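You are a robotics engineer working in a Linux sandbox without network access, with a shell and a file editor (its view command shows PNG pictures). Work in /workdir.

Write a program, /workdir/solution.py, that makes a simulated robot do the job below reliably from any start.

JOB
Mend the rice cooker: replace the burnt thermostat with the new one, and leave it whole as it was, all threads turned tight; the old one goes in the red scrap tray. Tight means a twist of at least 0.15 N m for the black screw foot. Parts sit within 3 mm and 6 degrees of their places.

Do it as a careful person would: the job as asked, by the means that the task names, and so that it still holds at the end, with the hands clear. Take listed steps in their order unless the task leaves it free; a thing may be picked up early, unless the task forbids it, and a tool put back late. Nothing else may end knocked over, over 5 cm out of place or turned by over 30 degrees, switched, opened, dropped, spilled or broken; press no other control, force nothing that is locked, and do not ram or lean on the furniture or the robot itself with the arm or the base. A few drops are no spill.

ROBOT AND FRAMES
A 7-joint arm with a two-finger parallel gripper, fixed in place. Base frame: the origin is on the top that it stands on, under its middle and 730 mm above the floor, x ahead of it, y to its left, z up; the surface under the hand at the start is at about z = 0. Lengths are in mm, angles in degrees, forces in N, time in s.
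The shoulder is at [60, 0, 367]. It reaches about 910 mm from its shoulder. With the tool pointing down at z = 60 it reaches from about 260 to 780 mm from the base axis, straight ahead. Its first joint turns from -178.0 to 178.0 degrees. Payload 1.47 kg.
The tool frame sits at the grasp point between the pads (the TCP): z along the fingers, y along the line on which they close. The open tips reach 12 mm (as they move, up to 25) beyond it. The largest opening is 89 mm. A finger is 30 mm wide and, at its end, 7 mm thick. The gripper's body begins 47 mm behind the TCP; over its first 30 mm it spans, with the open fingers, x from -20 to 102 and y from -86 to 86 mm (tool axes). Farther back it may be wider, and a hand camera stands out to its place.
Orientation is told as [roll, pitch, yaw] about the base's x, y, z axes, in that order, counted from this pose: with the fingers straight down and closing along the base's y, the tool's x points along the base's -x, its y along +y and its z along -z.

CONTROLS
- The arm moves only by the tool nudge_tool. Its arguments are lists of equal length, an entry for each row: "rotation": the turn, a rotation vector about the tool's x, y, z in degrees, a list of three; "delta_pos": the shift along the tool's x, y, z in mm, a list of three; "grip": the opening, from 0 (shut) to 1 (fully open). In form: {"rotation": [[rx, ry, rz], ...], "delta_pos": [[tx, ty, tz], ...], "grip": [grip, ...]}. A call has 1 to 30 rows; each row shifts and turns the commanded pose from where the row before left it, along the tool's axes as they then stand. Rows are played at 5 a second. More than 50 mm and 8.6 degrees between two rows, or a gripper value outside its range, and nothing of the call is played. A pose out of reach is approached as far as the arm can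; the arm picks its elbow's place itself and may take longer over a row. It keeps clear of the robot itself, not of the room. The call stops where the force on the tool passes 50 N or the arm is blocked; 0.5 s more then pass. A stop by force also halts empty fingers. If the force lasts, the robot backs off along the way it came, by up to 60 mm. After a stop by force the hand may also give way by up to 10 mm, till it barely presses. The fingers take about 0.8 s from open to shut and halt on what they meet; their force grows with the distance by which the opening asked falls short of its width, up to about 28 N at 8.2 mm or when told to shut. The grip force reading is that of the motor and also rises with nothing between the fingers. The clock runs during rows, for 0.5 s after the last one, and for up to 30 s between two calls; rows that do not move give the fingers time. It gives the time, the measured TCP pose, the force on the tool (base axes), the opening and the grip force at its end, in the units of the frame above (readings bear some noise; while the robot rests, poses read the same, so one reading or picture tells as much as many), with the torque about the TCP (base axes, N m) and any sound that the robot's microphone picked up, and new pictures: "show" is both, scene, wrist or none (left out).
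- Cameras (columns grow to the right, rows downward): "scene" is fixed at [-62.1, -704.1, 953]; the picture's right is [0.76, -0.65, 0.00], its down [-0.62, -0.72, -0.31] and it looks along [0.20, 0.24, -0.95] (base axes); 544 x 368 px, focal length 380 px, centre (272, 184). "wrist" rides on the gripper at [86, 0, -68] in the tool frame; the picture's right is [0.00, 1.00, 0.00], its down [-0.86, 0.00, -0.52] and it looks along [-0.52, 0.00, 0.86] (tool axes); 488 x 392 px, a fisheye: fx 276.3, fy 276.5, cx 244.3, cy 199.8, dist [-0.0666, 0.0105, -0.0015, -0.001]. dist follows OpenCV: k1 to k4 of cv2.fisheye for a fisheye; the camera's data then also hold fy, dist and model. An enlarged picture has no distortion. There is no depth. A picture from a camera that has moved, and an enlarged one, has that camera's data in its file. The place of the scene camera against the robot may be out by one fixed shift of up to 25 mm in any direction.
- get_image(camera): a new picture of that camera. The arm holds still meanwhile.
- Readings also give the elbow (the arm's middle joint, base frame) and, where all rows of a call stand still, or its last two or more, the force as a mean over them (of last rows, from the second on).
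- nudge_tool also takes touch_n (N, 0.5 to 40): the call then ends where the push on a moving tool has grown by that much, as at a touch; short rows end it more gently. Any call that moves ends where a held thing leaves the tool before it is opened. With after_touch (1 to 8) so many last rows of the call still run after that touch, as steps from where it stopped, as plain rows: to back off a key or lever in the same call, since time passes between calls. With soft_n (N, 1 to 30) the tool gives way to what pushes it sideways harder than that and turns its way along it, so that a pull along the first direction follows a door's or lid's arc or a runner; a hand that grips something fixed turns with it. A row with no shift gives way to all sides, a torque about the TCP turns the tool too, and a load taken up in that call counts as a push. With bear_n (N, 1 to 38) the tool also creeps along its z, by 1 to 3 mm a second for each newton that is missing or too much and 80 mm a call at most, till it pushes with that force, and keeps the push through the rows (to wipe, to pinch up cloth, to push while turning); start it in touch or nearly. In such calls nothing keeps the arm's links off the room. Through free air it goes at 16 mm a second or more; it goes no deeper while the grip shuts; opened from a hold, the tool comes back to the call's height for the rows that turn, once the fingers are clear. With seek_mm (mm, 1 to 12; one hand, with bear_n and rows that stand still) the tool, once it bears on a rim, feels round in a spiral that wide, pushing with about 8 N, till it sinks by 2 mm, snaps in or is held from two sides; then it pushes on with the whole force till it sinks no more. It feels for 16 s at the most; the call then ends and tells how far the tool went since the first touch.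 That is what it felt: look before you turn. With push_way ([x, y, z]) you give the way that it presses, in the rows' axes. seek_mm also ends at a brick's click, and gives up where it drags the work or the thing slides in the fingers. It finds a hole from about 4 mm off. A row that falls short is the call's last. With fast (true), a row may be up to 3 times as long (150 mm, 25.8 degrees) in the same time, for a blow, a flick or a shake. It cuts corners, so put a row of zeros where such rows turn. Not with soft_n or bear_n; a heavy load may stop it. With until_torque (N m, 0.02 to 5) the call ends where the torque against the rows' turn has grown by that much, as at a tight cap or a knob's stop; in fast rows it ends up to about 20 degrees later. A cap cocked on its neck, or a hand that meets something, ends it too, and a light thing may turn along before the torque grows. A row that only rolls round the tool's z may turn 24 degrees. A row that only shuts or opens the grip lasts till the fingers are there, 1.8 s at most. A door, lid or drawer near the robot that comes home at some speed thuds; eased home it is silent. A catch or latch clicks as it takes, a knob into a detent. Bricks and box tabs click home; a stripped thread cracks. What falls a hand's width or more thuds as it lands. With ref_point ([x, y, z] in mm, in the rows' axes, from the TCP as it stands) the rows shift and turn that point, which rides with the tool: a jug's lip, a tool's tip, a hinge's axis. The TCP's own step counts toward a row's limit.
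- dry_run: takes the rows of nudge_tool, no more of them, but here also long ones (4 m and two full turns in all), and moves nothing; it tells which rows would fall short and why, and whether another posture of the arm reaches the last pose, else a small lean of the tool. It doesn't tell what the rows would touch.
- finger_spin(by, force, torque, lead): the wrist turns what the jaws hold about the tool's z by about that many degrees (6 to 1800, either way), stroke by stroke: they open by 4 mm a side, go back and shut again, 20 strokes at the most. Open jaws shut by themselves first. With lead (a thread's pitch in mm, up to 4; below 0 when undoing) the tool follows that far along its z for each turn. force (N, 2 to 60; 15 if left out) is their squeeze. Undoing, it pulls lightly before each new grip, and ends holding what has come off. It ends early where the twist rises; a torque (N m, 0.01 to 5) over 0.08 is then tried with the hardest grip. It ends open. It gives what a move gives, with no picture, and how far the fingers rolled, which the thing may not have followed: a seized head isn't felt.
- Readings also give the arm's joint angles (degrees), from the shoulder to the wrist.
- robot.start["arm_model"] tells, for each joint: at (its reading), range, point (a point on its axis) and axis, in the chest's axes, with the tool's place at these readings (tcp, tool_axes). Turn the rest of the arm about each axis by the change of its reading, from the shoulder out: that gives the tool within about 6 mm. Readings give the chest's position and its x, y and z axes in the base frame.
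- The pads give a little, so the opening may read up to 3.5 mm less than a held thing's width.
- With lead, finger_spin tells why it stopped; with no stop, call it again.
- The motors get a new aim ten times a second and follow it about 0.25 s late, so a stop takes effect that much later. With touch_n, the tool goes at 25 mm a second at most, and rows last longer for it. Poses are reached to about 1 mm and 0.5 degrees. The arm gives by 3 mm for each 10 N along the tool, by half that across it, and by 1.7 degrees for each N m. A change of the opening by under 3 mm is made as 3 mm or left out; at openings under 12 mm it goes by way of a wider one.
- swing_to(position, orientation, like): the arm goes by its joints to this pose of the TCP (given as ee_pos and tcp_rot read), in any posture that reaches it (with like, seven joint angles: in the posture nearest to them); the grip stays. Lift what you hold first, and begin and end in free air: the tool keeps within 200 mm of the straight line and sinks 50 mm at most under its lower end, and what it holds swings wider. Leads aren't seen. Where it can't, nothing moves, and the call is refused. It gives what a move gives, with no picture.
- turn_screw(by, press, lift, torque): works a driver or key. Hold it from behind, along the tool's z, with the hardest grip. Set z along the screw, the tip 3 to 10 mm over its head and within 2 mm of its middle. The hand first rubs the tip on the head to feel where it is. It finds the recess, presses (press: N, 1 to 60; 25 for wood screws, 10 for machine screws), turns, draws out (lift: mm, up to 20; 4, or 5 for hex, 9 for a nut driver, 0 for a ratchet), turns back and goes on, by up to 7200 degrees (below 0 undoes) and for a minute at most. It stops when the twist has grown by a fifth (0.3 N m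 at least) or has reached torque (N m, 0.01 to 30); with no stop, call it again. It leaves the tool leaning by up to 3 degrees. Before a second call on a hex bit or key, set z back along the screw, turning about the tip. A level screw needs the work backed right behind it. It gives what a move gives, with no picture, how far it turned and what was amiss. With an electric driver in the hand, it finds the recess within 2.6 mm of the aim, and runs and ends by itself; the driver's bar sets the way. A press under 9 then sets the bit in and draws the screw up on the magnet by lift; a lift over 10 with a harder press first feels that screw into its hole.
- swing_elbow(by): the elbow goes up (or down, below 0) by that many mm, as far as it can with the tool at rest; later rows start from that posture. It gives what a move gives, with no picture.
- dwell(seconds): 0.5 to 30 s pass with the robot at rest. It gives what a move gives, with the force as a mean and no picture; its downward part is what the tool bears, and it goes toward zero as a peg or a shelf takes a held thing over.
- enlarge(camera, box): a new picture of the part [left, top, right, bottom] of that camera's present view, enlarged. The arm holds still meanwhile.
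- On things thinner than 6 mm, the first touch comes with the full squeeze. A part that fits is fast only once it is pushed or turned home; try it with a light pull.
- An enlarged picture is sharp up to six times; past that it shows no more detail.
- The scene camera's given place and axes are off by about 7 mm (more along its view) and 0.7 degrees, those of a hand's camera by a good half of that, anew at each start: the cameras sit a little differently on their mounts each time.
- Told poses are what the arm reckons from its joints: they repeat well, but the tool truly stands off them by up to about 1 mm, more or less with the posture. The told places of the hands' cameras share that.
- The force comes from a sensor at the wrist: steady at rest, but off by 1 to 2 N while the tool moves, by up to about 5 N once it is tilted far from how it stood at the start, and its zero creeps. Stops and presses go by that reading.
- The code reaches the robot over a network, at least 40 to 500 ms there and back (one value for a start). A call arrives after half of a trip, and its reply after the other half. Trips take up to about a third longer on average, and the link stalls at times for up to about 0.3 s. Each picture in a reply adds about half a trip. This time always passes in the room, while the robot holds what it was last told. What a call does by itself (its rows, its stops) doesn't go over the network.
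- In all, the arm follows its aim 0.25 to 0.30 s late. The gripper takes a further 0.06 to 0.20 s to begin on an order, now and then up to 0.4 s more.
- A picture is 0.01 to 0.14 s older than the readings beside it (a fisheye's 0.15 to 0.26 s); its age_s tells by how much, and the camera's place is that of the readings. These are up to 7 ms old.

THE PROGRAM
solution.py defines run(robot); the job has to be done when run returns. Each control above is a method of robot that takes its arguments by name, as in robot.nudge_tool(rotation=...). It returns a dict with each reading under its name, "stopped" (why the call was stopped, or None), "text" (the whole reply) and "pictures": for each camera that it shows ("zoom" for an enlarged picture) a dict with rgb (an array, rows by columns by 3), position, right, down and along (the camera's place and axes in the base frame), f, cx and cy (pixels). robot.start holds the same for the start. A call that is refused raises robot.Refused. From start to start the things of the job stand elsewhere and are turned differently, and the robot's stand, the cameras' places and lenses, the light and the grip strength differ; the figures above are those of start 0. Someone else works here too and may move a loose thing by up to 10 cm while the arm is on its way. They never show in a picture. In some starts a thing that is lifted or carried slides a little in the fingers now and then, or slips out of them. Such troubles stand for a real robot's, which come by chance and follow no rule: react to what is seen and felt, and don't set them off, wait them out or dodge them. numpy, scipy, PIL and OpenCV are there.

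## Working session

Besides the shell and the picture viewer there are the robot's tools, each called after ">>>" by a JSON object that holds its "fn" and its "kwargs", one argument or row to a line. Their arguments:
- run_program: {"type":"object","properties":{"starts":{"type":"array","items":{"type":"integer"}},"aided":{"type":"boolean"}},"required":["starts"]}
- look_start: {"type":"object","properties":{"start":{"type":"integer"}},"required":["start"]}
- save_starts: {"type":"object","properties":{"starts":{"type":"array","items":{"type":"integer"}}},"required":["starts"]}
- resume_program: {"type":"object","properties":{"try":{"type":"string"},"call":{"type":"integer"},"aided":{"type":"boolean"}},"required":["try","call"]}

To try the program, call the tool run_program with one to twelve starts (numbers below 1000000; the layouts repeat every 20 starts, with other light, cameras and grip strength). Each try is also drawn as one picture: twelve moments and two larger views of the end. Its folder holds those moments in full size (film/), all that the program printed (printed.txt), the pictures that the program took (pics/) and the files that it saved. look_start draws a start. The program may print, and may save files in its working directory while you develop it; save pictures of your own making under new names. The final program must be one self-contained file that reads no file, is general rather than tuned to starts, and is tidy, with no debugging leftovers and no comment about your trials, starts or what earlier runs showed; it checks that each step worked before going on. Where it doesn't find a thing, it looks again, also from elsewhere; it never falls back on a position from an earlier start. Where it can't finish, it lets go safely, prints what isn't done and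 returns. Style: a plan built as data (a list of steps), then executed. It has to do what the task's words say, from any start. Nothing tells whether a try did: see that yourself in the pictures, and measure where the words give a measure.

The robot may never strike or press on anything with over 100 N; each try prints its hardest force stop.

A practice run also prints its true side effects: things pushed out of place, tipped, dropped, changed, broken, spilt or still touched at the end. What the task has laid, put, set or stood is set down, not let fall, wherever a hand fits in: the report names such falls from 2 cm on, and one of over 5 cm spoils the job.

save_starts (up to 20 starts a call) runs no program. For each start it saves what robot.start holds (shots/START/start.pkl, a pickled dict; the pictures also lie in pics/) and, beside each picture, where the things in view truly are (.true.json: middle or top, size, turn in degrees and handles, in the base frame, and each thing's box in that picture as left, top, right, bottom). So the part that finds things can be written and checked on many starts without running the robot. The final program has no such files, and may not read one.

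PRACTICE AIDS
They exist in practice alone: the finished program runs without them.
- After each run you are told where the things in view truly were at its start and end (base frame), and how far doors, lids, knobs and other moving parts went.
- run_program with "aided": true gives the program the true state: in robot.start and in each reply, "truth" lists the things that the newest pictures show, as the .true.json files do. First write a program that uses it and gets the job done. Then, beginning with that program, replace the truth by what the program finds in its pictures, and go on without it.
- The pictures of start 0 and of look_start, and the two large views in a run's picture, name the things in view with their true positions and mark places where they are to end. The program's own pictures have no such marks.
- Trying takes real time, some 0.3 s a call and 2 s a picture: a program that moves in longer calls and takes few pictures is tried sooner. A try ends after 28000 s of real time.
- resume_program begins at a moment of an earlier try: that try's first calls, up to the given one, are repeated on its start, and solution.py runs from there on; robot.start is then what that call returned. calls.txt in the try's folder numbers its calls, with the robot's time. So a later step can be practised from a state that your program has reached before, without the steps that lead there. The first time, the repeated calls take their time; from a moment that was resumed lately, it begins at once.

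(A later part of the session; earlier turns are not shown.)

```bash
cd /workdir && cat src/50_job.py
```

```text
# ---------------------------------------------------------------- the job


class Job:
    """The steps of PLAN. Each one begins by looking, so it can be tried again whatever went wrong."""

    def __init__(self, robot):
        self.robot, self.arm, self.bench = robot, Arm(robot), Bench()
        self.cooker = None      # the pose that the shell has when it is on
        self.ways = (0, 120, 240)   # how far round from that the inside of the cooker may lie
        self.carried = None
        self.hold = None        # the pose of the gripped part in the tool frame
        self.shell_spot = None
        self.snags = []         # spots that looked free and weren't
        self.attempt = 0
        self.parts = {f"foot {k + 1}": Part(FOOT, upright(stud, FOOT_SEAT - SHELL_SEAT)) for k, stud in enumerate(STUDS)}
        self.parts.update({
            "shell": Part(SHELL, upright((0, 0), 0)),
            "bridge": Part(BRIDGE, upright((0, 0), BRIDGE_SEAT - SHELL_SEAT, 90)),
            "spring": Part(SPRING, upright((0, 0), SPRING_SEAT - SHELL_SEAT, 90)),
            "burnt thermostat": Part(BURNT_THERMOSTAT, upright((0, 0), THERMOSTAT_SEAT - SHELL_SEAT, 90)),
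            "new thermostat": Part(THERMOSTAT, upright((0, 0), THERMOSTAT_SEAT - SHELL_SEAT, 90)),
            "tray": Part(TRAY)})
        self.shell, self.bridge, self.tray = (self.parts[name] for name in ("shell", "bridge", "tray"))

    def seat(self, part):
        return self.cooker @ part.seat

    # ------------------------------------------------------------ seeing

    def matches(self, kind, pose, share, view):
        """Whether a fit is good enough, lies inside the picture and has the kind's colour."""
        uv = view.project(pose.carry(kind.patches))
        red = redness(np.median(sample(view.smooth, uv), axis=0)) - self.bench.tint
        return share > kind.share and view.inside(uv).mean() > 0.8 and kind.redness[0] < red < kind.redness[1]

    def sight(self, part, guess, spread):
        """Takes a close picture; tells whether the part rests near the guess, and notes how."""
        view = self.arm.look_at(guess.carry([0, 0, part.kind.height / 2]), min(part.kind.radius, 65) + spread + 5)
        fits = [(kind, *best_fit(kind, guess, spread, view)) for kind in [part.sort, *OVERTURNED.get(part.sort, ())]]
        kind, pose, share = max(fits, key=lambda result: result[2] + 0.1 * (result[0] is part.sort))
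        if not self.matches(kind, pose, share, view):
            return False
        part.kind, part.pose = kind, pose
        return True

    def scan(self, part, view):
        """Looks for a part all over the table that a wide picture shows."""
        kind, step = part.sort, 3.0 if part.sort.radius < 60 else 4.0
        grid = plane(view.place, 1.5 * view.place[2], step, 0)
        table, middle = bare_table(view), view.project(grid + [0, 0, kind.height / 2])
        off = np.linalg.norm(plane((0, 0), step * round((kind.radius + 45) / step), step, 0), axis=-1)
        collar = ((off > kind.radius + 25) & (off < kind.radius + 45)).astype(np.float32)
        bare_round = cv2.filter2D(sample(table, view.project(grid)).astype(np.float32), -1, collar / collar.sum())
        could_be = view.sees(middle) & (sample(table, middle) == 0) & (bare_round > 0.15)
        could_be[could_be] = gap_to(grid[could_be], self.columns(part)) > 0
        if kind is TRAY:
            could_be &= redness(sample(view.smooth, middle)) - self.bench.tint > TRAY.redness[0]
        yaws = np.arange(0, kind.period, 5) if kind.period > 90 else [0]
        return any(self.sight(part, upright(guess.place, 0, (part.pose or guess).yaw), 12)
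                   for guess in search(kind.shape, view, grid, yaws, could_be * (0.2 + bare_round)))

    def lookouts(self, near):
        """High stances over that place, over the cooker and all round it."""
        ring_round = [self.cooker.place + 260 * heading(bearing(self.cooker.place) + k) for k in (90, -90, 45, -45, 0)]
        for k, xy in enumerate([near, self.cooker.place] + ring_round):
            out = np.array(xy[:2]) - SHOULDER[:2]
            xy = SHOULDER[:2] + out * np.clip(np.linalg.norm(out), 300, 600) / np.linalg.norm(out)
            rolls = sorted((0, 120, -120) if k < 2 else (90, -90), key=lambda roll: abs(roll - self.arm.roll))
            yield from (Stance(at(xy, SURVEY_HEIGHT), bearing(xy) - roll) for roll in rolls)

    def hunt(self, part):
        """Finds a part that isn't where it was."""
        for stance in self.lookouts(part.pose.place if part.pose else self.cooker.place):
            self.arm.travel(stance)
            view = self.arm.look()
            self.bench.add(view)
            if self.scan(part, view):
                return
        raise Trouble("it is nowhere to be seen")

    def measure_cooker(self):
        """The arm's own errors change with its posture, so the cooker is measured from where the hand works."""
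        view = self.arm.look_at(self.cooker.carry([0, 0, 15]), 90)
        pose, share = max((fit(shape, self.cooker, [view], SLIDING * 0.5) for shape in (VENTS, OPEN_COOKER)),
                          key=lambda result: result[1])
        if share > 0.6:
            self.cooker = pose

    def over_cooker(self, part):
        """Stands over the part's seat, turned as the part is gripped."""
        seat = self.seat(part)
        if part.kind is FOOT:
            stance = Stance(at(seat.place, 190), bearing(seat.place) - np.clip(self.arm.roll, -110, 110))
        else:
            faces = self.seat(self.bridge).yaw + np.array([0, 180])
            stance = min((Stance(at(seat.place, 190), face) for face in faces), key=lambda s: abs(wrist_roll(s)))
        self.arm.travel(stance)
        self.measure_cooker()

    def in_cooker(self, part):
        """Looks at a part's seat from over it; returns its pose if it is on or near the seat, else None."""
        kind, seat = part.sort, self.seat(part)
        view = self.arm.look_at(seat.carry([0, 0, kind.height / 2]), min(kind.radius, 65) + 14)
        freedom = {FOOT: np.array([0.4, 0.4, 3, 0, 0, 0]), SHELL: LOOSE}.get(kind, LOOSE * [0.6, 0.6, 0.5, 0.5, 0.5, kind.period > 0])
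        yaws = range(0, 90, 10) if kind.shape is THERMOSTAT.shape else [0]
        starts = [seat @ upright((0, 0), 0, yaw) for yaw in yaws]
        fits = [fit(kind.shape, start, [view], freedom, (1.5, 1, 0.6)) for start in starts]
        pose, share = max(fits, key=lambda result: result[1])
        for lift in np.arange(3, kind.entry + 4, 3):
            other, other_share = fit(kind.shape, upright(seat.place, seat.place[2] + lift, pose.yaw), [view], freedom)
            if other_share > share + 0.08:
                pose, share = other, other_share
        return pose if self.matches(kind, pose, share, view) else None

    def seated(self, part):
        """Looks whether the part sits in its place, and notes where it is if it is about there."""
        self.over_cooker(part)
        pose = self.in_cooker(part)
        if pose is None:
            return False
        part.kind, part.pose, seat = part.sort, pose, self.seat(part)
        return apart(pose.place, seat.place) < 2.6 and abs(pose.place[2] - seat.place[2]) < 2.2 and pose.lean < 4.5

    def find(self, part):
        """Looks at a part's seat and, if it isn't there, all over the bench."""
        self.over_cooker(part)
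        pose = self.in_cooker(part)
        if pose:
            part.kind, part.pose = part.sort, pose
        else:
            self.hunt(part)

    def locate(self, part):
        """Ends over the part, with its pose freshly seen."""
        if not part.on_bench:
            self.find(part)
            if not part.on_bench:
                return
        for _ in range(4):
            stance, before = self.grasp_stance(part), part.pose
            self.arm.jaws(part.kind.opening)
            self.arm.travel(stance._replace(place=stance.place + [0, 0, 60]))
            if self.sight(part, before, 15):
                if apart(part.pose.place, before.place) < 10:
                    return
            elif not self.scan(part, self.arm.look()):
                self.hunt(part)
        raise Trouble("it can't be made out from close by")

    def check_hold(self):
        """Measures how the carried part now lies in the fingers."""
        kind, tool = self.carried.kind, self.arm.tool
        guess = tool @ self.hold
        view = self.arm.look_at(guess.carry([0, 0, kind.height / 2]), min(kind.radius, 60) + 10)
        freedom = IN_FINGERS * [1, 1, 1, 1, 1, kind.period > 0]
        fits = [fit(kind.shape, guess.moved([0, 0, -slide]), [view], freedom, (2, 1, 0.6), tool.axes)
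                for slide in np.arange(0, 13, 2.5)]
        pose, share = max(fits, key=lambda result: result[1] - 0.01 * np.linalg.norm(result[0].place - guess.place))
        if share > 0.7 * kind.share:
            self.hold = tool.inverse() @ pose

    # ------------------------------------------------------------ choosing where the hand goes

    def columns(self, without):
        frames = [self.cooker @ upright((0, 0), 0, yaw) for yaw in self.ways]
        rows = [(*frame.carry([x, y, 0])[:2], radius, top) for frame in frames for x, y, radius, top in CRADLE]
        return rows + [row for part in self.parts.values() if part is not without and part.on_bench
                       for row in part.columns()]

    def clearance(self, stance, points, columns):
        """How well those points of the hand keep off known and unknown things; -inf where they would hit."""
        hand = stance.place + points @ attitude(stance.face, stance.tilt).T
        gap = gap_to(hand, columns).min()
        return min(3 * gap, self.bench.room(hand).min() + 15, 45) if gap > -1 else -math.inf

    def easiest(self, stances, part, bonus=lambda stance: 0):
        """Of the stances in reach, the one that best keeps the hand clear and turns it least; None if there's none."""
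        points, columns = hand_points(part.kind.opening), self.columns(part)

        def merit(stance):
            roll = wrist_roll(stance)
            effort = 0.02 * abs(roll - self.arm.roll) + 0.1 * max(0, abs(roll) - 110) + 0.8 * abs(stance.tilt)
            return self.clearance(stance, points, columns) - effort + bonus(stance)

        best = max(filter(reachable, stances), key=merit, default=None)
        return best if best and merit(best) > -math.inf else None

    def grasps(self, part, tilt):
        kind, pose = part.kind, part.pose
        cos, sin = math.cos(math.radians(tilt)), math.sin(math.radians(tilt))
        height = max(kind.grip_height, fingertip(kind.width) * cos + 15 * abs(sin) + 2.5)
        for yaw in range(0, 360, 180 if kind.period >= 180 else 10):
            yield Stance(pose.place - 12 * sin * heading(pose.yaw + yaw) + [0, 0, height], pose.yaw + yaw, tilt)

    def seatings(self, part, hold):
        """The stances in reach that put a part, held like that, into its seat."""
        seat, line_up = self.seat(part), self.seat(self.bridge).yaw
        step = {FOOT: 5, THERMOSTAT: 90, SPRING: 180}.get(part.kind, 360)
        stances = [placing(hold, seat @ upright((0, 0), 0, yaw)) for yaw in range(0, 360, step)]
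        return [stance for stance in stances if reachable(stance) and abs(stance.tilt) < 9
                and abs(wrap(stance.face - line_up, 180)) <= part.kind.window]

    def grasp_stance(self, part):
        """How to grip a part on the bench: if it can be, so that the same grip puts it into its seat."""
        stances = [stance for tilt in (0, 12, 18, 24, 30, 36, 42, -15, -28) for stance in self.grasps(part, tilt)]
        stance = self.easiest(stances, part, lambda stance: 20 * (
            stance.tilt == 0 and bool(self.seatings(part, holding(stance, part.pose)))))
        if stance is None:
            raise Trouble("the hand can't get at it")
        return stance

    def free_spot(self, part):
        """The bare place nearest the cooker with room for the part and the hand; the shell's is set aside first."""
        radius, grid, taken = part.kind.radius, plane(self.cooker.place, 550, 10, 0), self.columns(part) + self.snags
        if part is not self.shell and not self.shell.on_bench:
            if self.shell_spot is None:
                self.shell_spot = self.free_spot(self.shell)
            taken.append((*self.shell_spot, SHELL.radius, 9))
        reach = np.linalg.norm(grid - at(SHOULDER, 0), axis=-1)
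        way = np.linalg.norm(grid - at(self.cooker.place, 0), axis=-1)
        route = np.min([self.bench.room(grid + k * (at(self.cooker.place, 0) - grid)) for k in np.arange(0, 1, 0.1)], 0)
        spare = np.min([gap_to(grid, taken) - radius - (25 if part is self.shell else 45), route - max(radius + 20, 90),
                        way - 200, reach - 275, 640 - reach], 0)
        best = np.unravel_index(np.argmax(10 * np.minimum(spare, 0) - way), way.shape)
        if spare[best] < -28:
            raise Trouble("there is no room to set it down")
        return grid[best][:2]

    def turning_place(self, part):
        """Where and which way an overturned part has to lie for the hand to have the most room to tip it up."""
        hands, columns = [hand_points(part.kind.opening, wrist) for wrist in (False, True)], self.columns(part)
        grid = plane(self.cooker.place, 400, 25, 0).reshape(-1, 3)
        reach = np.linalg.norm(grid - at(SHOULDER, 0), axis=-1)
        room = np.minimum(gap_to(grid, columns + self.snags), self.bench.room(grid)) - part.kind.radius
        places = [upright(spot, 0, bearing(spot) + aside) for spot in grid[(reach > 300) & (reach < 600) & (room > 20)]
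                  for aside in (-110, -90, -70, 70, 90, 110)]

        def merit(place):
            clear = min(self.clearance(stance, hand, columns) for stance, hand in zip(tipping(part.kind, place), hands))
            return clear - 0.02 * apart(place.place, self.cooker.place)

        best = max(places, key=merit, default=None)
        if best is None or merit(best) < -60:
            raise Trouble("there is no room to turn it over")
        return best

    # ------------------------------------------------------------ handling

    def grip(self, part, stance):
        """Comes down round a part and shuts the fingers."""
        arm, kind = self.arm, part.kind
        arm.jaws(kind.opening)
        if abs(wrap(stance.face - arm.stance.face)) > 12 or apart(stance.place, arm.aim.place) > 15:
            arm.go(stance._replace(place=at(stance.place, arm.aim.place[2])))
        overlap = kind.height + fingertip(kind.opening) - kind.grip_height
        arm.settle(stance._replace(place=stance.place + [0, 0, overlap + 3]))
        if arm.lower(stance.place[2], pace=4) and arm.tool.place[2] > stance.place[2] + 2.5:
            raise Trouble("the fingers met something on the way down")
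        arm.clasp(kind.width)
        self.hold = arm.tool.inverse() @ part.pose
        self.hold.place[1] = 0

    def pick(self, part):
        """Takes a part that has just been seen, and lifts it free."""
< truncated lines 268-362 >
...)
        raise Trouble("it can't be gripped as its seat needs it")

    def seating(self, part):
        best_roll, stances = -STROKE_END if part.kind is FOOT else 0, self.seatings(part, self.hold)
        if not stances:
            raise Trouble("it has turned in the fingers")
        return min(stances, key=lambda stance: abs(wrist_roll(stance) - best_roll))

    def short_of_seat(self, part):
        return (self.arm.tool @ self.hold).place[2] - self.seat(part).place[2] - part.kind.stop

    def insert(self, part):
        """Lowers the carried part into its seat, feeling about if it stops short."""
        arm = self.arm
        for _ in range(3):
            if part.kind is not SHELL:
                self.measure_cooker()
            stance = self.seating(part)
            arm.settle(stance._replace(place=stance.place + [0, 0, part.kind.entry + 3]))
            if not arm.lower(stance.place[2] - 7):
                raise Trouble("it meets no seat")
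            for remedy in (self.check_hold, arm.seek, self.check_hold):
                if self.short_of_seat(part) > SEATING_PLAY:
                    remedy()
            if self.short_of_seat(part) <= SEATING_PLAY:
                return
            arm.shift([0, 0, 25], pace=5, wait=1)
            self.check_hold()
        raise Trouble("it doesn't go into its seat")

    # ------------------------------------------------------------ threads

    def threaded(self):
        """Tries the gripped foot with a light pull."""
        arm, start, height = self.arm, self.arm.aim, self.arm.tool.place[2]
        for _ in range(5):
            arm.shift([0, 0, 2.0], wait=2)
            if arm.push < -3.5:
                arm.play([start])
                return True
            if arm.tool.place[2] > height + 2.2:
                break
        return False

    def fresh_grip(self, foot, roll):
        """Opens, rolls the wrist back to that angle and shuts again, level with the foot."""
        arm = self.arm
        arm.jaws(FOOT.opening)
        arm.spin(roll - arm.roll, arm.tool.place[2] - foot.pose.place[2] - FOOT.grip_height)
        arm.clasp(FOOT.width)

    def stroke(self, foot, roll, **options):
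        """Turns the gripped foot until the wrist has that angle, following the thread."""
        arm, before = self.arm, self.arm.roll
        left = max(0.0, foot.pose.place[2] - FOOT_SEAT)
        ended = arm.spin(roll - before, min(left, (roll - before) / 360 * THREAD_PITCH), **options)
        turned = (arm.roll if ended else roll) - before
        foot.pose = foot.pose.moved([0, 0, -min(left, turned / 360 * THREAD_PITCH)])
        return ended

    def unscrew(self, foot):
        for _ in range(16):
            if self.stroke(foot, -STROKE_END):
                raise Trouble("the foot is stuck")
            if not self.threaded():
                return
            self.fresh_grip(foot, STROKE_END)
        raise Trouble("the foot doesn't come off its thread")

    def start_thread(self, foot):
        """Sets the carried foot on its stud and turns it. It isn't let go before the thread holds it."""
        for _ in range(3):
            self.insert(foot)
            foot.pose = self.seat(foot).moved([0, 0, FOOT.stop])
            self.arm.shift([0, 0, -1.0])
            self.stroke(foot, STROKE_END, until_torque=0.15)
            if self.threaded():
                self.carried = None
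                return
            self.arm.shift([0, 0, 25], pace=5, wait=1)
            self.check_hold()
        raise Trouble("the thread doesn't take")

    def screw_home(self, foot):
        """Turns the gripped foot down its stud until it is tight, slowly near the end."""
        for _ in range(30):
            if self.arm.roll > STROKE_END - 60:
                self.fresh_grip(foot, -STROKE_END)
            pace = 23.9 if foot.pose.place[2] > FOOT_SEAT + 1.4 else 9.6
            if self.stroke(foot, STROKE_END, pace=pace, until_torque=0.14) and self.tighten():
                return
        raise Trouble("the foot doesn't get tight")

    def tighten(self):
        """Goes on in small turns while the twist builds up; tells whether it got tight."""
        twists = [self.arm.now["wrist_torque"][2]]
        for _ in range(18):
            if self.arm.roll > ROLL_RANGE:
                return False
            self.arm.spin(3.5)
            twists.append(self.arm.now["wrist_torque"][2])
            if np.mean(twists[-2:]) > TIGHT:
                return True
            if len(twists) > 4 and max(twists[-4:]) < 0.08:
                return False
        return np.mean(sorted(twists)[-4:]) > 0.75 * TIGHT

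    # ------------------------------------------------------------ the steps

    def cooker_guess(self):
        """Roughly where the cooker is: from the first pictures, else by looking round from high up."""
        views = [View(self.robot.start["pictures"]["scene"]), self.arm.view(self.robot.start["pictures"]["wrist"])]
        if self.attempt < 2:
            found = sorted((guess for view in views for guess in cooker_guesses(view)), key=lambda guess: -guess[0])
            if found and found[0][0] > 0.58 - 0.1 * self.attempt:
                return found[0]
        first = bearing(self.robot.start["ee_pos"])
        for swing in (0, 35, 70, -35, -70, 105, -105):
            if abs(first + swing) < 150:
                self.arm.travel(Stance(at(SHOULDER + 430 * heading(first + swing), SURVEY_HEIGHT + 40), first + swing))
                found = cooker_guesses(self.arm.look())
                if found and found[0][0] > 0.55:
                    return found[0]
        raise Trouble("the cooker is nowhere to be seen")

    def survey(self, _):
        """Finds the cooker, calibrates the hand camera on it, maps the table and finds the tray and the new part."""
        arm, (_, xy, yaw) = self.arm, self.cooker_guess()
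        guess, wide, close, poses = upright(xy, SHELL_SEAT, yaw), [], [], []
        rolls = np.array([120, 0, -120]) * (1 if arm.roll > 0 else -1)
        for height, roll in [(SURVEY_HEIGHT, roll) for roll in rolls] + [(190, roll) for roll in rolls[::-1]]:
            face, high = bearing(xy) - roll, height == SURVEY_HEIGHT
            arm.travel(Stance(at(guess.place, height) + 20 * high * heading(face), face))
            if high:
                wide.append(arm.look())
            view = arm.look_at(guess.carry([0, 0, 23]), 115 if high else 85)
            starts = search(CLOSED_SHELL, view, plane(guess.place, 18 if poses else 48, 1.5, SHELL_SEAT),
                            guess.yaw + np.arange(-12, 12.1, 2))
            fits = [fit(CLOSED_SHELL, start, [view], [3, 3, 6, 0, 0, 3]) for start in starts]
            pose, share = max(fits, key=lambda result: result[1], default=(guess, 0))
            if share > 0.55:
                close.append(view)
                poses.append(pose)
                guess = upright(np.mean([pose.place for pose in poses], 0), SHELL_SEAT, pose.yaw)
            elif not poses:
                raise Trouble("the cooker isn't where it seemed to be")
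        mount, cooker, share = calibrate(VENTS, poses, close)
        if len(poses) < 4 or share < 0.7:
            raise Trouble("the hand camera can't be calibrated")
        arm.mount, self.cooker = mount, cooker
        for view in wide:
            view.remount(mount)
            self.bench.add(view)
        self.bench.know(cooker.place, 142)
        for part in (self.tray, self.parts["new thermostat"]):
            self.hunt(part)
            self.bench.know(part.pose.place, part.kind.radius + 22)

    def line_up_with_bridge(self):
        """The shell looks the same three ways round; the bridge tells which way the inside lies."""
        self.over_cooker(self.bridge)
        view = self.arm.look_at(self.seat(self.bridge).place, 60)
        yaw = max(self.ways, key=lambda yaw: fit(
            BRIDGE.shape, self.cooker @ upright((0, 0), 0, yaw) @ self.bridge.seat, [view], SLIDING * 0.5)[1])
        self.ways = (yaw,)
        for part in self.parts.values():
            if part.sort in (BRIDGE, SPRING, THERMOSTAT, BURNT_THERMOSTAT):
                part.seat = upright((0, 0), 0, yaw) @ part.seat

    def take_off(self, part):
        if part is self.bridge and len(self.ways) > 1:
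            self.line_up_with_bridge()
        if not part.on_bench:
            self.find(part)
        if not part.on_bench:
            self.pick(part)
            self.park()

    def in_tray(self, part):
        x, y, z = self.tray.pose.inverse().carry(part.pose.place)
        return abs(x) < 40 and abs(y) < 28 and z < 10

    def look_at_tray(self):
        """Stands over the tray, wherever it now is."""
        for _ in range(3):
            centre = at(self.tray.pose.place, TRAVEL_HEIGHT + 10)
            stance = self.easiest([Stance(centre + back * heading(face), face, tilt) for face in range(0, 360, 15)
                                   for back, tilt in ((-25, 0), (-55, 0), (-110, 20), (-160, 35))], self.tray)
            if stance:
                self.arm.travel(stance)
                if self.sight(self.tray, self.tray.pose, 15):
                    return
            self.hunt(self.tray)
        raise Trouble("the tray can't be made out")

    def lies_in_tray(self, part):
        self.look_at_tray()
        return self.sight(part, self.tray.pose.moved([0, 0, TRAY_FLOOR]), 39) and self.in_tray(part)

    def scrap(self, part):
        if part.pose is not None and self.lies_in_tray(part):
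            return
        self.locate(part)
        self.pick(part)
        self.look_at_tray()
        self.check_hold()
        options = []
        for along, yaw in itertools.product((0, -14, 14), range(0, 360, 10)):
            level = placing(self.hold, self.tray.pose @ upright((along, 0), TRAY_FLOOR, yaw))
            for lean in range(0, 40, 5):
                axes, rim = attitude(level.face, level.tilt + lean), part.kind.radius * math.sin(math.radians(lean))
                middle = self.tray.pose.carry([along, 0, TRAY_FLOOR + rim])
                options.append(Stance(middle - axes @ self.hold.place, level.face, level.tilt + lean))
        stance = self.easiest(options, part)
        if stance is None:
            raise Trouble("the tray is out of reach")
        self.arm.travel(stance._replace(place=stance.place + [0, 0, 40]))
        if not self.set_down(stance):
            raise Trouble("it doesn't get down into the tray")
        part.pose = upright(self.release(part.kind.width + 8).place, TRAY_FLOOR)
        if not self.lies_in_tray(part):
            raise Trouble("it isn't seen in the tray")

    def put_in(self, part):
        if self.seated(part):
            return
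        self.fetch(part)
        self.insert(part)
        part.pose = self.release()
        if not self.seated(part):
            raise Trouble("it doesn't sit in its place")

    def press_home(self):
        """Pushes down harder and harder; tells whether there was a click."""
        arm = self.arm
        for _ in range(16):
            if "snap" in arm.heard or arm.push > 38 or arm.shift([0, 0, -1.2], wait=1):
                break
        arm.unload()
        return "snap" in arm.heard

    def clip_on(self, part):
        """Presses the bridge on while holding it; if it slides in the pads first, with the fingertips on its flanges."""
        arm = self.arm
        self.fetch(part)
        arm.heard = ""
        self.insert(part)
        clicked = self.press_home()
        part.pose = self.release()
        if not clicked:
            arm.shift([0, 0, 22])
            arm.jaws(9)
            clicked = arm.lower(BRIDGE_SEAT + fingertip(9)) and self.press_home()
        if not clicked:
            raise Trouble("it didn't click")
        if not self.seated(part):
            raise Trouble("it doesn't sit in its place")

    def screw_on(self, foot):
        self.over_cooker(foot)
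        pose = self.in_cooker(foot)
        if pose:
            foot.kind, foot.pose = FOOT, pose
            self.grip(foot, Stance(pose.place + [0, 0, FOOT.grip_height], bearing(pose.place) + STROKE_END))
        else:
            self.fetch(foot)
            self.start_thread(foot)
        self.screw_home(foot)
        self.arm.jaws(FOOT.opening)
        if not self.seated(foot):
            self.take_off(foot)
            raise Trouble("it went tight before it was down")

    def recover(self):
        """Frees the hand: what it carries is set down, what is fast is let go."""
        arm = self.arm
        try:
            if self.carried and arm.held:
                self.park()
        except Trouble as trouble:
            print(f"  setting it down: {trouble}")
        if self.carried and not arm.held:
            lost = arm.tool @ self.hold
            self.carried.kind, self.carried.pose = self.carried.sort, upright(lost.place, TRAVEL_HEIGHT, lost.yaw)
        elif self.carried:
            arm.lower(20, pace=4)
        self.carried = None
        arm.unload()
        arm.jaws(max(arm.opening, arm.now["grip_width"] + 9))
        arm.shift([0, 0, max(1, TRAVEL_HEIGHT - arm.aim.place[2])])

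    def do(self, action, name):
        """Carries out one step; tells whether it is done."""
        part = self.parts.get(name)
        for self.attempt in range(ATTEMPTS):
            try:
                if self.attempt > 1 and part and part.on_bench:
                    self.make_room(part)
                getattr(self, action)(part)
                return True
            except (Trouble, self.robot.Refused) as trouble:
                print(f"{action} {name}: {trouble}")
                self.recover()
        return False


def holding(stance, pose):
    """The pose that a part has in the tool frame when it is gripped from that stance."""
    return Pose(stance.place, attitude(stance.face, stance.tilt)).inverse() @ pose


def placing(hold, pose):
    """The stance that brings a part, held like that, to the pose."""
    face, tilt = face_and_tilt(pose.axes @ hold.axes.T)
    tilt = tilt if abs(tilt) > 1.5 else 0.0
    return Stance(pose.place - attitude(face, tilt) @ hold.place, face, tilt)


def tipping(kind, place):
    """The stances in which an overturned part at that place is gripped, and let go a quarter turn nearer to upright."""
    def stance(tilt, height):
        tips = place.carry([kind.handle, 0, height])
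        return Stance(tips - fingertip(kind.width) * attitude(place.yaw, tilt)[:, 2], place.yaw, tilt)

    return stance(BACKWARD_TILT, 10), stance(kind.righting, kind.radius + kind.handle)


def run(robot):
    job = Job(robot)
    for number, (action, name) in enumerate(PLAN):
        if not job.do(action, name):
            print("Not done:", "; ".join(f"{action} {name}" for action, name in PLAN[number:]))
            break
    else:
        print("The rice cooker is mended.")
    job.arm.shift([0, 0, max(1, SURVEY_HEIGHT - job.arm.aim.place[2])])
```

```bash
cd /workdir && sed -n 262,368p src/50_job.py; cat dev/debug.py; cat dev/base.py; cat dev/f.sh; ls runs | tail -30
```

```text
        arm.clasp(kind.width)
        self.hold = arm.tool.inverse() @ part.pose
        self.hold.place[1] = 0

    def pick(self, part):
        """Takes a part that has just been seen, and lifts it free."""
        arm, kind, pose = self.arm, part.kind, part.pose
        if part.on_bench:
            self.grip(part, self.grasp_stance(part))
        else:
            face = arm.stance.face
            if kind is FOOT:
                face = bearing(pose.place) - STROKE_END
            elif kind is BRIDGE:
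                face = pose.yaw + 180 * round((face - pose.yaw) / 180)
            self.grip(part, Stance(pose.place + [0, 0, kind.grip_height], face))
            if kind is FOOT:
                self.unscrew(part)
            if arm.shift([0, 0, 16], pace=1.5 if kind is BRIDGE else 4):
                raise Trouble("it doesn't come off")
        self.carried = part

    def carry(self, stance, above):
        """Brings the carried part over the place of a stance and looks at how it is held."""
        height = max(TRAVEL_HEIGHT, CLEAR_OF_COOKER + np.linalg.norm(self.hold.place))
        self.arm.travel(stance._replace(place=stance.place + [0, 0, above]), height)
        self.check_hold()

    def release(self, opening=None):
        part, self.carried = self.carried, None
        pose = self.arm.tool @ self.hold
        self.arm.jaws(opening or part.kind.opening)
        return pose

    def set_down(self, stance):
        """Lowers the carried part until it stands; tells whether it got down to where it should."""
        self.arm.go(stance._replace(place=at(stance.place, self.arm.aim.place[2])), wait=1)
        if not self.arm.lower(stance.place[2] + 4, pace=5) and not self.arm.lower(stance.place[2] - 9):
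            raise Trouble("it meets nothing to stand on")
        return self.arm.tool.place[2] < stance.place[2] + 7.5

    def put_down(self, spot, yaws):
        """Sets the carried part down there, at the easiest of these yaws; tells whether the spot was free."""
        part = self.carried
        stance = self.easiest([placing(self.hold, upright(spot, 0, yaw)) for yaw in yaws], part)
        if stance:
            target = upright(spot, 0, (Pose(stance.place, attitude(*stance[1:])) @ self.hold).yaw)
            self.carry(stance, 35)
            if self.set_down(placing(self.hold, target)):
                pose = self.release()
                part.pose = upright(pose.place, 0, pose.yaw)
                return True
        self.snags.append((*spot[:2], 35, 9))
        return False

    def park(self):
        """Sets the carried part down on a free spot."""
        if not any(self.put_down(self.free_spot(self.carried), range(0, 360, 10)) for _ in range(3)):
            raise Trouble("every spot that looked free was taken")

    def turn_over(self, part):
        """Takes an overturned part a step on: to a place with room, and there a quarter turn toward upright."""
        arm, kind, place = self.arm, part.kind, self.turning_place(part)
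        askew = wrap(part.pose.yaw - place.yaw, kind.period or 1)
        if apart(part.pose.place, place.place) > 20 or abs(askew) > 15:
            self.pick(part)
            if not self.put_down(place.place, place.yaw + np.arange(0, 360, kind.period or 10)):
                self.park()
            return
        first, last = tipping(kind, upright(part.pose.place, 0, place.yaw + askew))
        self.grip(part, first)
        self.carried = part
        arm.travel(last._replace(place=last.place + [0, 0, 15]), last.place[2] + 45)
        if not arm.lower(last.place[2] - 20, pace=3):
            raise Trouble("it meets nothing to stand on")
        arm.shift([0, 0, 1.5])
        self.release()
        arm.rest(5)

    def make_room(self, part):
        """Takes away the loose parts that lie close by this one."""
        for other in self.parts.values():
            if other not in (part, self.tray) and other.on_bench:
                if gap_to(np.array(part.columns())[:, :3] * [1, 1, 0], other.columns()).min() < 35:
                    self.locate(other)
                    self.pick(other)
                    self.park()

    def fetch(self, part):
        """Ends with the part in the fingers, held so that it can go into its seat, and over that seat."""
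        for _ in range(7):
            self.locate(part)
            if part.kind.righting:
                self.turn_over(part)
                continue
            self.pick(part)
            if self.seatings(part, self.hold):
                self.carry(self.seating(part), part.kind.entry + 22)
                if self.seatings(part, self.hold):
                    return
            self.park()
        raise Trouble("it can't be gripped as its seat needs it")

    def seating(self, part):
        best_roll, stances = -STROKE_END if part.kind is FOOT else 0, self.seatings(part, self.hold)
        if not stances:
            raise Trouble("it has turned in the fingers")


# ======== development instrumentation (not part of the final program)
import pickle as _pk, time as _tm, traceback as _tb
_LOG = open("log.txt", "w")
_FITS = []
_J = {}
def _log(*a):
    print(*a, file=_LOG, flush=True)
def _f(a, n=1):
    return "[" + " ".join(f"{x:.{n}f}" for x in np.ravel(a)) + "]"
def _P(p):
    return "None" if p is None else f"{_f(p.place,2)} yaw {p.yaw:.1f} lean {p.lean:.1f}"
_KN = {FOOT: "foot", SHELL: "shell", BRIDGE: "bridge", SPRING: "spring", THERMOSTAT: "new", BURNT_THERMOSTAT: "burnt", TRAY: "tray"}
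for _k, _vs in OVERTURNED.items():
    for _v in _vs:
        if _k is not BURNT_THERMOSTAT:
            _KN[_v] = _KN[_k] + ("-lying" if _v.period == 360 else "-inv")
_TN = {"foot": "screw foot", "shell": "base shell", "bridge": "bridge", "spring": "spring", "new": "new thermo", "burnt": "burnt thermo", "tray": "scrap tray"}
def _truth(kn, near):
    ts = [t for t in _J.get("truth", []) if _TN[kn.split("-")[0]] in t["name"] or "-" in kn and kn[:3] == "new" and "thermo" in t["name"]]
    if not ts:
        return ""
    t = min(ts, key=lambda t: apart(t.get("centre", t.get("top")), near))
    return f"TRUE {t.get('centre', t.get('top'))} z0 {t.get('foot_top_z',[0])[0]} yaw {t['yaw']} tilt {t.get('tilt')}"
class _Rob:
    def __init__(s, r):
        s.r, s.start, s.Refused, s.n = r, r.start, r.Refused, 0
    def __getattr__(s, name):
        def call(**k):
            o = getattr(s.r, name)(**k)
            s.n += 1
            if "truth" in o:
                _J["truth"] = o["truth"]
            if "ee_pos" in o:
                extra = " ".join(l for l in o["text"].splitlines() if l.startswith("heard") or "out of reach" in l)
                j = o["joint angles"]
                _log(f"   #{s.n} {name[:5]} n{len(k.get('grip', []))} t{o['t']:.0f} p{_f(o['ee_pos'])} r{_f(o['tcp_rot'])} F{_f(o.get('mean force', o['ft_force']))} Tz{o['wrist_torque'][2]} w{o['grip_width']} g{o['gripper_force']} j3 {j[2]:.0f} j7 {j[6]:.0f}",
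                     {a: b for a, b in k.items() if a not in ("rotation", "delta_pos", "grip")} or "", (o["stopped"] or "")[:60], extra[:150])
            else:
                _log(f"   #{s.n} {name} {k.get('box','')}")
            _J["n"] = s.n
            return o
        return call
_view0 = Arm.view
def _view(self, picture):
    v = _view0(self, picture)
    v.n, v.tool, v.width, v.truth = _J.get("n", 0), self.tool, self.now["grip_width"], _J.get("truth")
    return v
Arm.view = _view
_m0 = Job.matches
def _m(self, kind, pose, share, view):
    ok = _m0(self, kind, pose, share, view)
    c = np.median(sample(view.smooth, view.project(pose.carry(kind.patches))), axis=0)
    import sys
    who = sys._getframe(1).f_code.co_name
    _log(f"  SEE {who} {_KN[kind]} #{view.n} share {share:.2f} red {redness(c) - self.bench.tint:.2f} {'ok' if ok else 'NO'} {_P(pose)}", _truth(_KN[kind], pose.place))
    _FITS.append(dict(who=who, kind=_KN[kind], n=view.n, place=pose.place, axes=pose.axes, share=share, ok=ok, width=view.width, mount=self.arm.mount, truth=view.truth, cooker=(self.cooker.place, self.cooker.axes)))
    return ok
Job.matches = _m
def _wrap(name, after=None):
    f0 = getattr(Job, name)
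    def f(self, *a, **k):
        nm = [n for n, p in self.parts.items() if any(p is x for x in a)]
        if after is None:
            _log(f" > {name} {nm}")
        before = self.hold
        r = f0(self, *a, **k)
        if after:
            after(self, r, before, *a)
        return r
    setattr(Job, name, f)
for _n in ("survey", "take_off", "scrap", "put_in", "clip_on", "screw_on", "recover", "hunt", "pick", "park", "insert", "tighten", "release", "start_thread", "screw_home", "turn_over", "make_room"):
    _wrap(_n)
_fit0 = fit
def fit(*a, **k):
    r = _fit0(*a, **k)
    _J.setdefault("fits", []).append((r, a[2][0]))
    del _J["fits"][:-12]
    return r
def _ch(self, r, before):
    v = _J["fits"][-1][1]
    pose = self.arm.tool @ self.hold
    kn = _KN[self.carried.kind]
    share = max(x[1] for x, w in _J["fits"] if w is v)
    d = before.inverse() @ self.hold
    _log(f"  HOLD {kn} #{v.n} share {share:.2f} hold {_f(self.hold.place,2)} change {_f(self.hold.place - before.place,2)} rot {_f(Rotation.from_matrix(self.hold.axes @ before.axes.T).as_rotvec(degrees=True))} world {_P(pose)}", _truth(kn, pose.place))
    _FITS.append(dict(who="hold", kind=kn, n=v.n, place=pose.place, axes=pose.axes, share=share, ok=True, width=v.width, mount=self.arm.mount, truth=v.truth, before=(before.place, before.axes), tool=(self.arm.tool.place, self.arm.tool.axes)))
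_wrap("check_hold", _ch)
_wrap("measure_cooker", lambda self, r, b, *a: _log(f"  COOKER {_P(self.cooker)} shares {[round(x[1], 2) for x, w in _J['fits'][-2:]]}"))
_wrap("free_spot", lambda self, r, b, *a: _log(f"  SPOT {_KN[a[0].kind]} {_f(r)}"))
_wrap("seated", lambda self, r, b, *a: _log(f"  SEATED {r} {_P(self.seat(a[0]).inverse() @ a[0].pose) if a[0].pose else ''}"))
_wrap("turning_place", lambda self, r, b, *a: _log(f"  TURNPLACE {_P(r)} roll {wrap(bearing(r.place) - r.yaw):.0f} clear", [round(self.clearance(st, hand_points(a[0].kind.opening, w), self.columns(a[0]))) for st, w in zip(tipping(a[0].kind, r), (0, 1))]))
_bf0 = best_fit
def best_fit(*a):
    r = _bf0(*a)
    _J.setdefault("bf", []).append(f"{_KN[a[0]]} {r[1]:.2f}")
    return r
_wrap("sight", lambda self, r, b, *a: _log("      alts", *_J.pop("bf")) if a[0].sort in OVERTURNED else _J.pop("bf"))
_STATES = []
_do0 = Job.do
def _do(self, action, name):
    if self.cooker is not None:
        pp = lambda p: None if p is None else (p.place, p.axes)
        _STATES.append(dict(n=_J.get("n"), step=(action, name), mount=self.arm.mount, cooker=pp(self.cooker), ways=self.ways, bare=np.packbits(self.bench.bare), tint=self.bench.tint,
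            parts={k: (_KN[p.kind], pp(p.pose), pp(p.seat)) for k, p in self.parts.items()}))
        _pk.dump(_STATES, open("states.pkl", "wb"))
    return _do0(self, action, name)
Job.do = _do
def _restore(robot, st):
    r = _Rob(robot)
    r.start = r.nudge_tool(rotation=[[0, 0, 0]], delta_pos=[[0, 0, 0]], grip=[robot.start.get("grip_width", 60) / 88.7], show="wrist")
    job = Job(r); up = lambda p: None if p is None else Pose(*p)
    job.arm.opening = r.start["grip_width"]
    job.arm.mount, job.cooker, job.ways, job.bench.tint = st["mount"], up(st["cooker"]), st["ways"], st["tint"]
    job.bench.open_up(np.unpackbits(st["bare"])[:job.bench.bare.size].reshape(job.bench.bare.shape) > 0)
    for k, (kn, pose, seat) in st["parts"].items():
        p = job.parts[k]; p.pose, p.seat = up(pose), up(seat); p.kind = {v: q for q, v in _KN.items()}[kn]
    return job
_print0 = print
def _pr(*a, **k):
    _print0(*a, **k)
    if "file" not in k:
        _print0("!!", *a, file=_LOG, flush=True)
print = _pr
_run0 = run
def run(robot):
    t0 = _tm.process_time()
    try:
        _run0(_Rob(robot))
    except Exception:
        print(_tb.format_exc()[-900:])
    print("cpu", round(_tm.process_time() - t0))
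    _pk.dump(_FITS, open("fits.pkl", "wb"))
import pickle,sys,json,glob
from PIL import Image
for f in sorted(glob.glob('/workdir/src/*.py')):
    exec(compile(open(f).read(),f,'exec'))
np.set_printoptions(precision=2,suppress=True,linewidth=160)
def loadpic(path):
    d=json.load(open(path.replace('.png','.json'))); d['rgb']=np.array(Image.open(path).convert('RGB')); return d
def save(a,name='/tmp/m.png'):
    Image.fromarray(np.clip(a,0,255).astype(np.uint8)).save(name)
def tile(ims,cols):
    h=max(i.shape[0] for i in ims); w=max(i.shape[1] for i in ims)
    M=np.zeros((h*((len(ims)+cols-1)//cols),w*cols,3))
    for k,i in enumerate(ims):
        M[k//cols*h:k//cols*h+i.shape[0],k%cols*w:k%cols*w+i.shape[1]]=i if i.ndim==3 else i[...,None]
    return M
def handof(n):
    R=Rotation.from_euler("xyz", n["tcp_rot"], degrees=True).as_matrix() @ attitude(180)
    return [np.array(n['ee_pos'])+corners(*b)@R.T for b in hand_boxes(n['grip_width'])]
SV=[0,1,2,3,8,11,12,13,14,15,17,18]
def survey(s): return pickle.load(open(f'/workdir/runs/011_start{s}/survey.pkl','rb'))
def draw(view,shape,pose,scale=1,img=None,col=(255,0,0)):
    img=cv2.resize(view.rgb,None,fx=scale,fy=scale,interpolation=cv2.INTER_CUBIC) if img is None else img
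    rows=shape.seen_from(pose.inverse().carry(view.place)); uv,n=trace(rows,pose,view)
    ok=view.sees(uv)
    for p,q,o,s in zip(uv,n,ok,rows[:,6]):
        p=(p+0.5)*scale-0.5
        cv2.circle(img,(int(round(p[0]*16)),int(round(p[1]*16))),18,col if o else (0,90,255),-1,cv2.LINE_AA,4)
    return img
M0=np.array([-3.64,-0.68,0.96,-0.32,-0.3,-0.01]); C0=np.array([217.84,-381.18])
def _he():
    st=pickle.load(open('/workdir/shots/0/start.pkl','rb')); w=st['pictures']['wrist']
    T=Pose(st['ee_pos'],Rotation.from_euler("xyz", st["tcp_rot"], degrees=True).as_matrix() @ attitude(180))
    return T.inverse()@Pose(w['position'],np.array([w['right'],w['down'],w['along']]).T)
HE=_he()
def toolof(w): return Pose(w['position'],np.array([w['right'],w['down'],w['along']]).T)@HE.inverse()
def pv(name,width=88,mount=M0):
    r,n=name.split('/'); d=loadpic(glob.glob(f'/workdir/runs/{r}_start0/pics/{n}_*.png')[0]); T=toolof(d)
    v=View(d,mount,[T.carry(corners(*b)) for b in hand_boxes(width)]); v.tool=T; return v
def hit(v,uv,z):
    r=least_squares(lambda x:v.project(at(x,z))-uv,v.place[:2]+v.axes[:2,2]*100); return r.x
def calib(s):
    import os
    fn=f'/tmp/cal{s}.pkl'
    saved,start=survey(s)
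    vs=[View(saved[i][0],hand=handof(saved[i][1])) for i in (1,3,5,6,7,8)]
    if not os.path.exists(fn):
        T=[t for t in saved[0][1]['truth'] if 'shell' in t['name']][0]
        p0=upright(T['centre'],89,T['yaw']+90)
        out=[max((fit(CLOSED_SHELL,p0.moved([dx,dy,0]),[v],[5,5,5,0,0,3]) for dx in (-8,-4,0,4,8) for dy in (-8,-4,0,4,8)),key=lambda r:r[1]) for v in vs]
        def res(x):
            r=[]
            for v,(p,q) in zip(vs,out):
                v.remount(np.zeros(6)); a=v.project(p.carry(CLOSED_SHELL.edges[::9,:3]))
                v.remount(x[:6]); b=v.project(upright(x[6:8],89,x[8]).carry(CLOSED_SHELL.edges[::9,:3]))
                r.append((a-b).ravel())
            return np.concatenate(r+[x[:6]/MOUNT_PLAY*3])
        x=least_squares(res,[0]*6+[*p0.place[:2],p0.yaw]).x; res(x)
        mount=x[:6].copy()
        p,q=fit(CLOSED_SHELL,upright(x[6:8],89,x[8]),vs,[5,5,0,0,0,3],mount=mount,reaches=(2,1,.6,.6))
        pickle.dump((mount,p.place,p.yaw),open(fn,'wb'))
    mount,place,yaw=pickle.load(open(fn,'rb'))
    for v in vs: v.remount(mount)
    return saved,start,vs,mount,upright(place,89,yaw)
def refine(rings,drums,cases,iters=4,extra=[]):
    # rings: (r,z,sign,centres)
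    r0=np.array([r[:2] for r in rings],float); cur=r0.copy()
    for it in range(iters):
        groups=[np.vstack([ring(r,z,g[2],c) for c in g[3]]) for (r,z),g in zip(cur,rings)]
        shape=Shape(groups+extra,drums=drums); data=[]
        for k,(vs,p,fr) in enumerate(cases):
            if any(fr): p,sh=fit(shape,p,vs,fr,reaches=(1.5,1,.6)); cases[k]=(vs,p,fr)
            for v in vs:
                for i,g in enumerate(rings):
                    for c in g[3]:
                        pts,found,n,w=nearest_edges(Shape([ring(*cur[i],g[2],c)],drums=drums),p,v,1 if it<2 else 0.5)
                        if len(w): data.append((v,p,pts,found,n,w,i,np.array(c)))
        def res(x):
            x=x.reshape(-1,2); out=[]
            for v,p,pts,found,n,w,i,c in data:
                q=pts.copy(); q[:,:2]=c+(q[:,:2]-c)*x[i,0]/cur[i,0]; q[:,2]=x[i,1]
                out.append(((v.project(p.carry(q))-found)*n).sum(1)/v.pixels_per_mm(p.place)/0.2*np.sqrt(w))
            return np.concatenate(out+[(x-r0).ravel()/0.5])
        cur=least_squares(res,cur.ravel(),loss='cauchy').x.reshape(-1,2)
    print(np.round(cur,2).tolist(),[round(float(np.mean(np.concatenate([d[5] for d in data if d[6]==i]))),2) for i in range(len(rings))])
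    for c in cases[:12]: print('   ',c[1].place,round(c[1].yaw,1))
sys.path.insert(0,'/workdir/dev')
from pic import picmap
def cases(runs,who,kind):
    for run in runs:
        F=pickle.load(open(f'/workdir/runs/{run}/fits.pkl','rb')); pm=picmap(run)
        for f in F:
            if f['who']==who and f['kind'].startswith(kind):
                d=loadpic(pm[f['n']])
                if 'tool' in f: T=Pose(*f['tool'])
                else: T=TOOLS(run)[f['n']]
                yield run,f,View(d,f['mount'],[T.carry(corners(*b)) for b in hand_boxes(f['width'])])
import re,functools
@functools.cache
def TOOLS(run):
    out={}; T=None
    for l in open(f'/workdir/runs/{run}/log.txt'):
        m=re.match(r'\s+#(\d+) (\w+)',l)
        if not m: continue
        q=re.search(r' p\[(.*?)\] r\[(.*?)\]',l)
        if q: T=tool_pose(dict(ee_pos=[float(x) for x in q[1].split()],tcp_rot=[float(x) for x in q[2].split()]))
        out[int(m[1])]=T
    return out
#!/bin/bash
cd /workdir; python dev/lg.py "$@" | sed -E 's/ j3 -?[0-9]+ j7 -?[0-9]+//; s/ t[0-9]+ / /; s/: the force on the tool changed by as much a//; s/; the commande.*//; s/ lean 0.0//' | cut -c1-175
012_start2
013_start15
014_start100
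014_start101
014_start102
014_start103
014_start104
014_start105
014_start106
014_start107
014_start108
014_start109
014_start110
014_start111
015_start103
016_start104
017_start107
018_start103
019_start112
019_start113
019_start114
019_start115
019_start116
019_start117
019_start118
019_start119
019_start120
019_start121
019_start122
019_start123
```

```bash
cd /workdir && ls runs/019_start117; head -5 runs/019_start117/calls.txt | cut -c1-400; grep -n "lift_elbow" -A14 /tmp/src_v1/30_arm.py | head -60; grep -n "lift_elbow" /tmp/src_v1/*.py /tmp/src_v2/*.py
```

```text
calls.txt
film.png
fits.pkl
log.txt
printed.txt
solution.py
states.pkl
1 2.6 s nudge_tool
2 2.7 s get_image
3 2.8 s enlarge
4 7.4 s nudge_tool
5 7.4 s get_image
220:    def lift_elbow(self):
221-        """Brings the elbow back over the arm's plane, where wrist rolls have swung it out."""
222-        if abs(self.now["joint angles"][2]) > 20:
223-            self.now = self.robot.swing_elbow(by=200)
224-            self.aim = self.tool
225-
226-    def wrist_lens(self):
227-        data = self.robot.start["pictures"]["wrist"]
228-        since = self.tool @ tool_pose(self.robot.start).inverse()
229-        moved = {key: since.axes @ data[key] for key in ("right", "down", "along")}
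230-        return Lens({**data, **moved, "position": since.carry(data["position"])}, data["rgb"].shape[1::-1], self.mount)
231-
232-    def view(self, picture):
233-        return View(picture, self.mount, [self.tool.carry(corners(*box)) for box in hand_boxes(self.now["grip_width"])])
234-
/tmp/src_v1/30_arm.py:220:    def lift_elbow(self):
```

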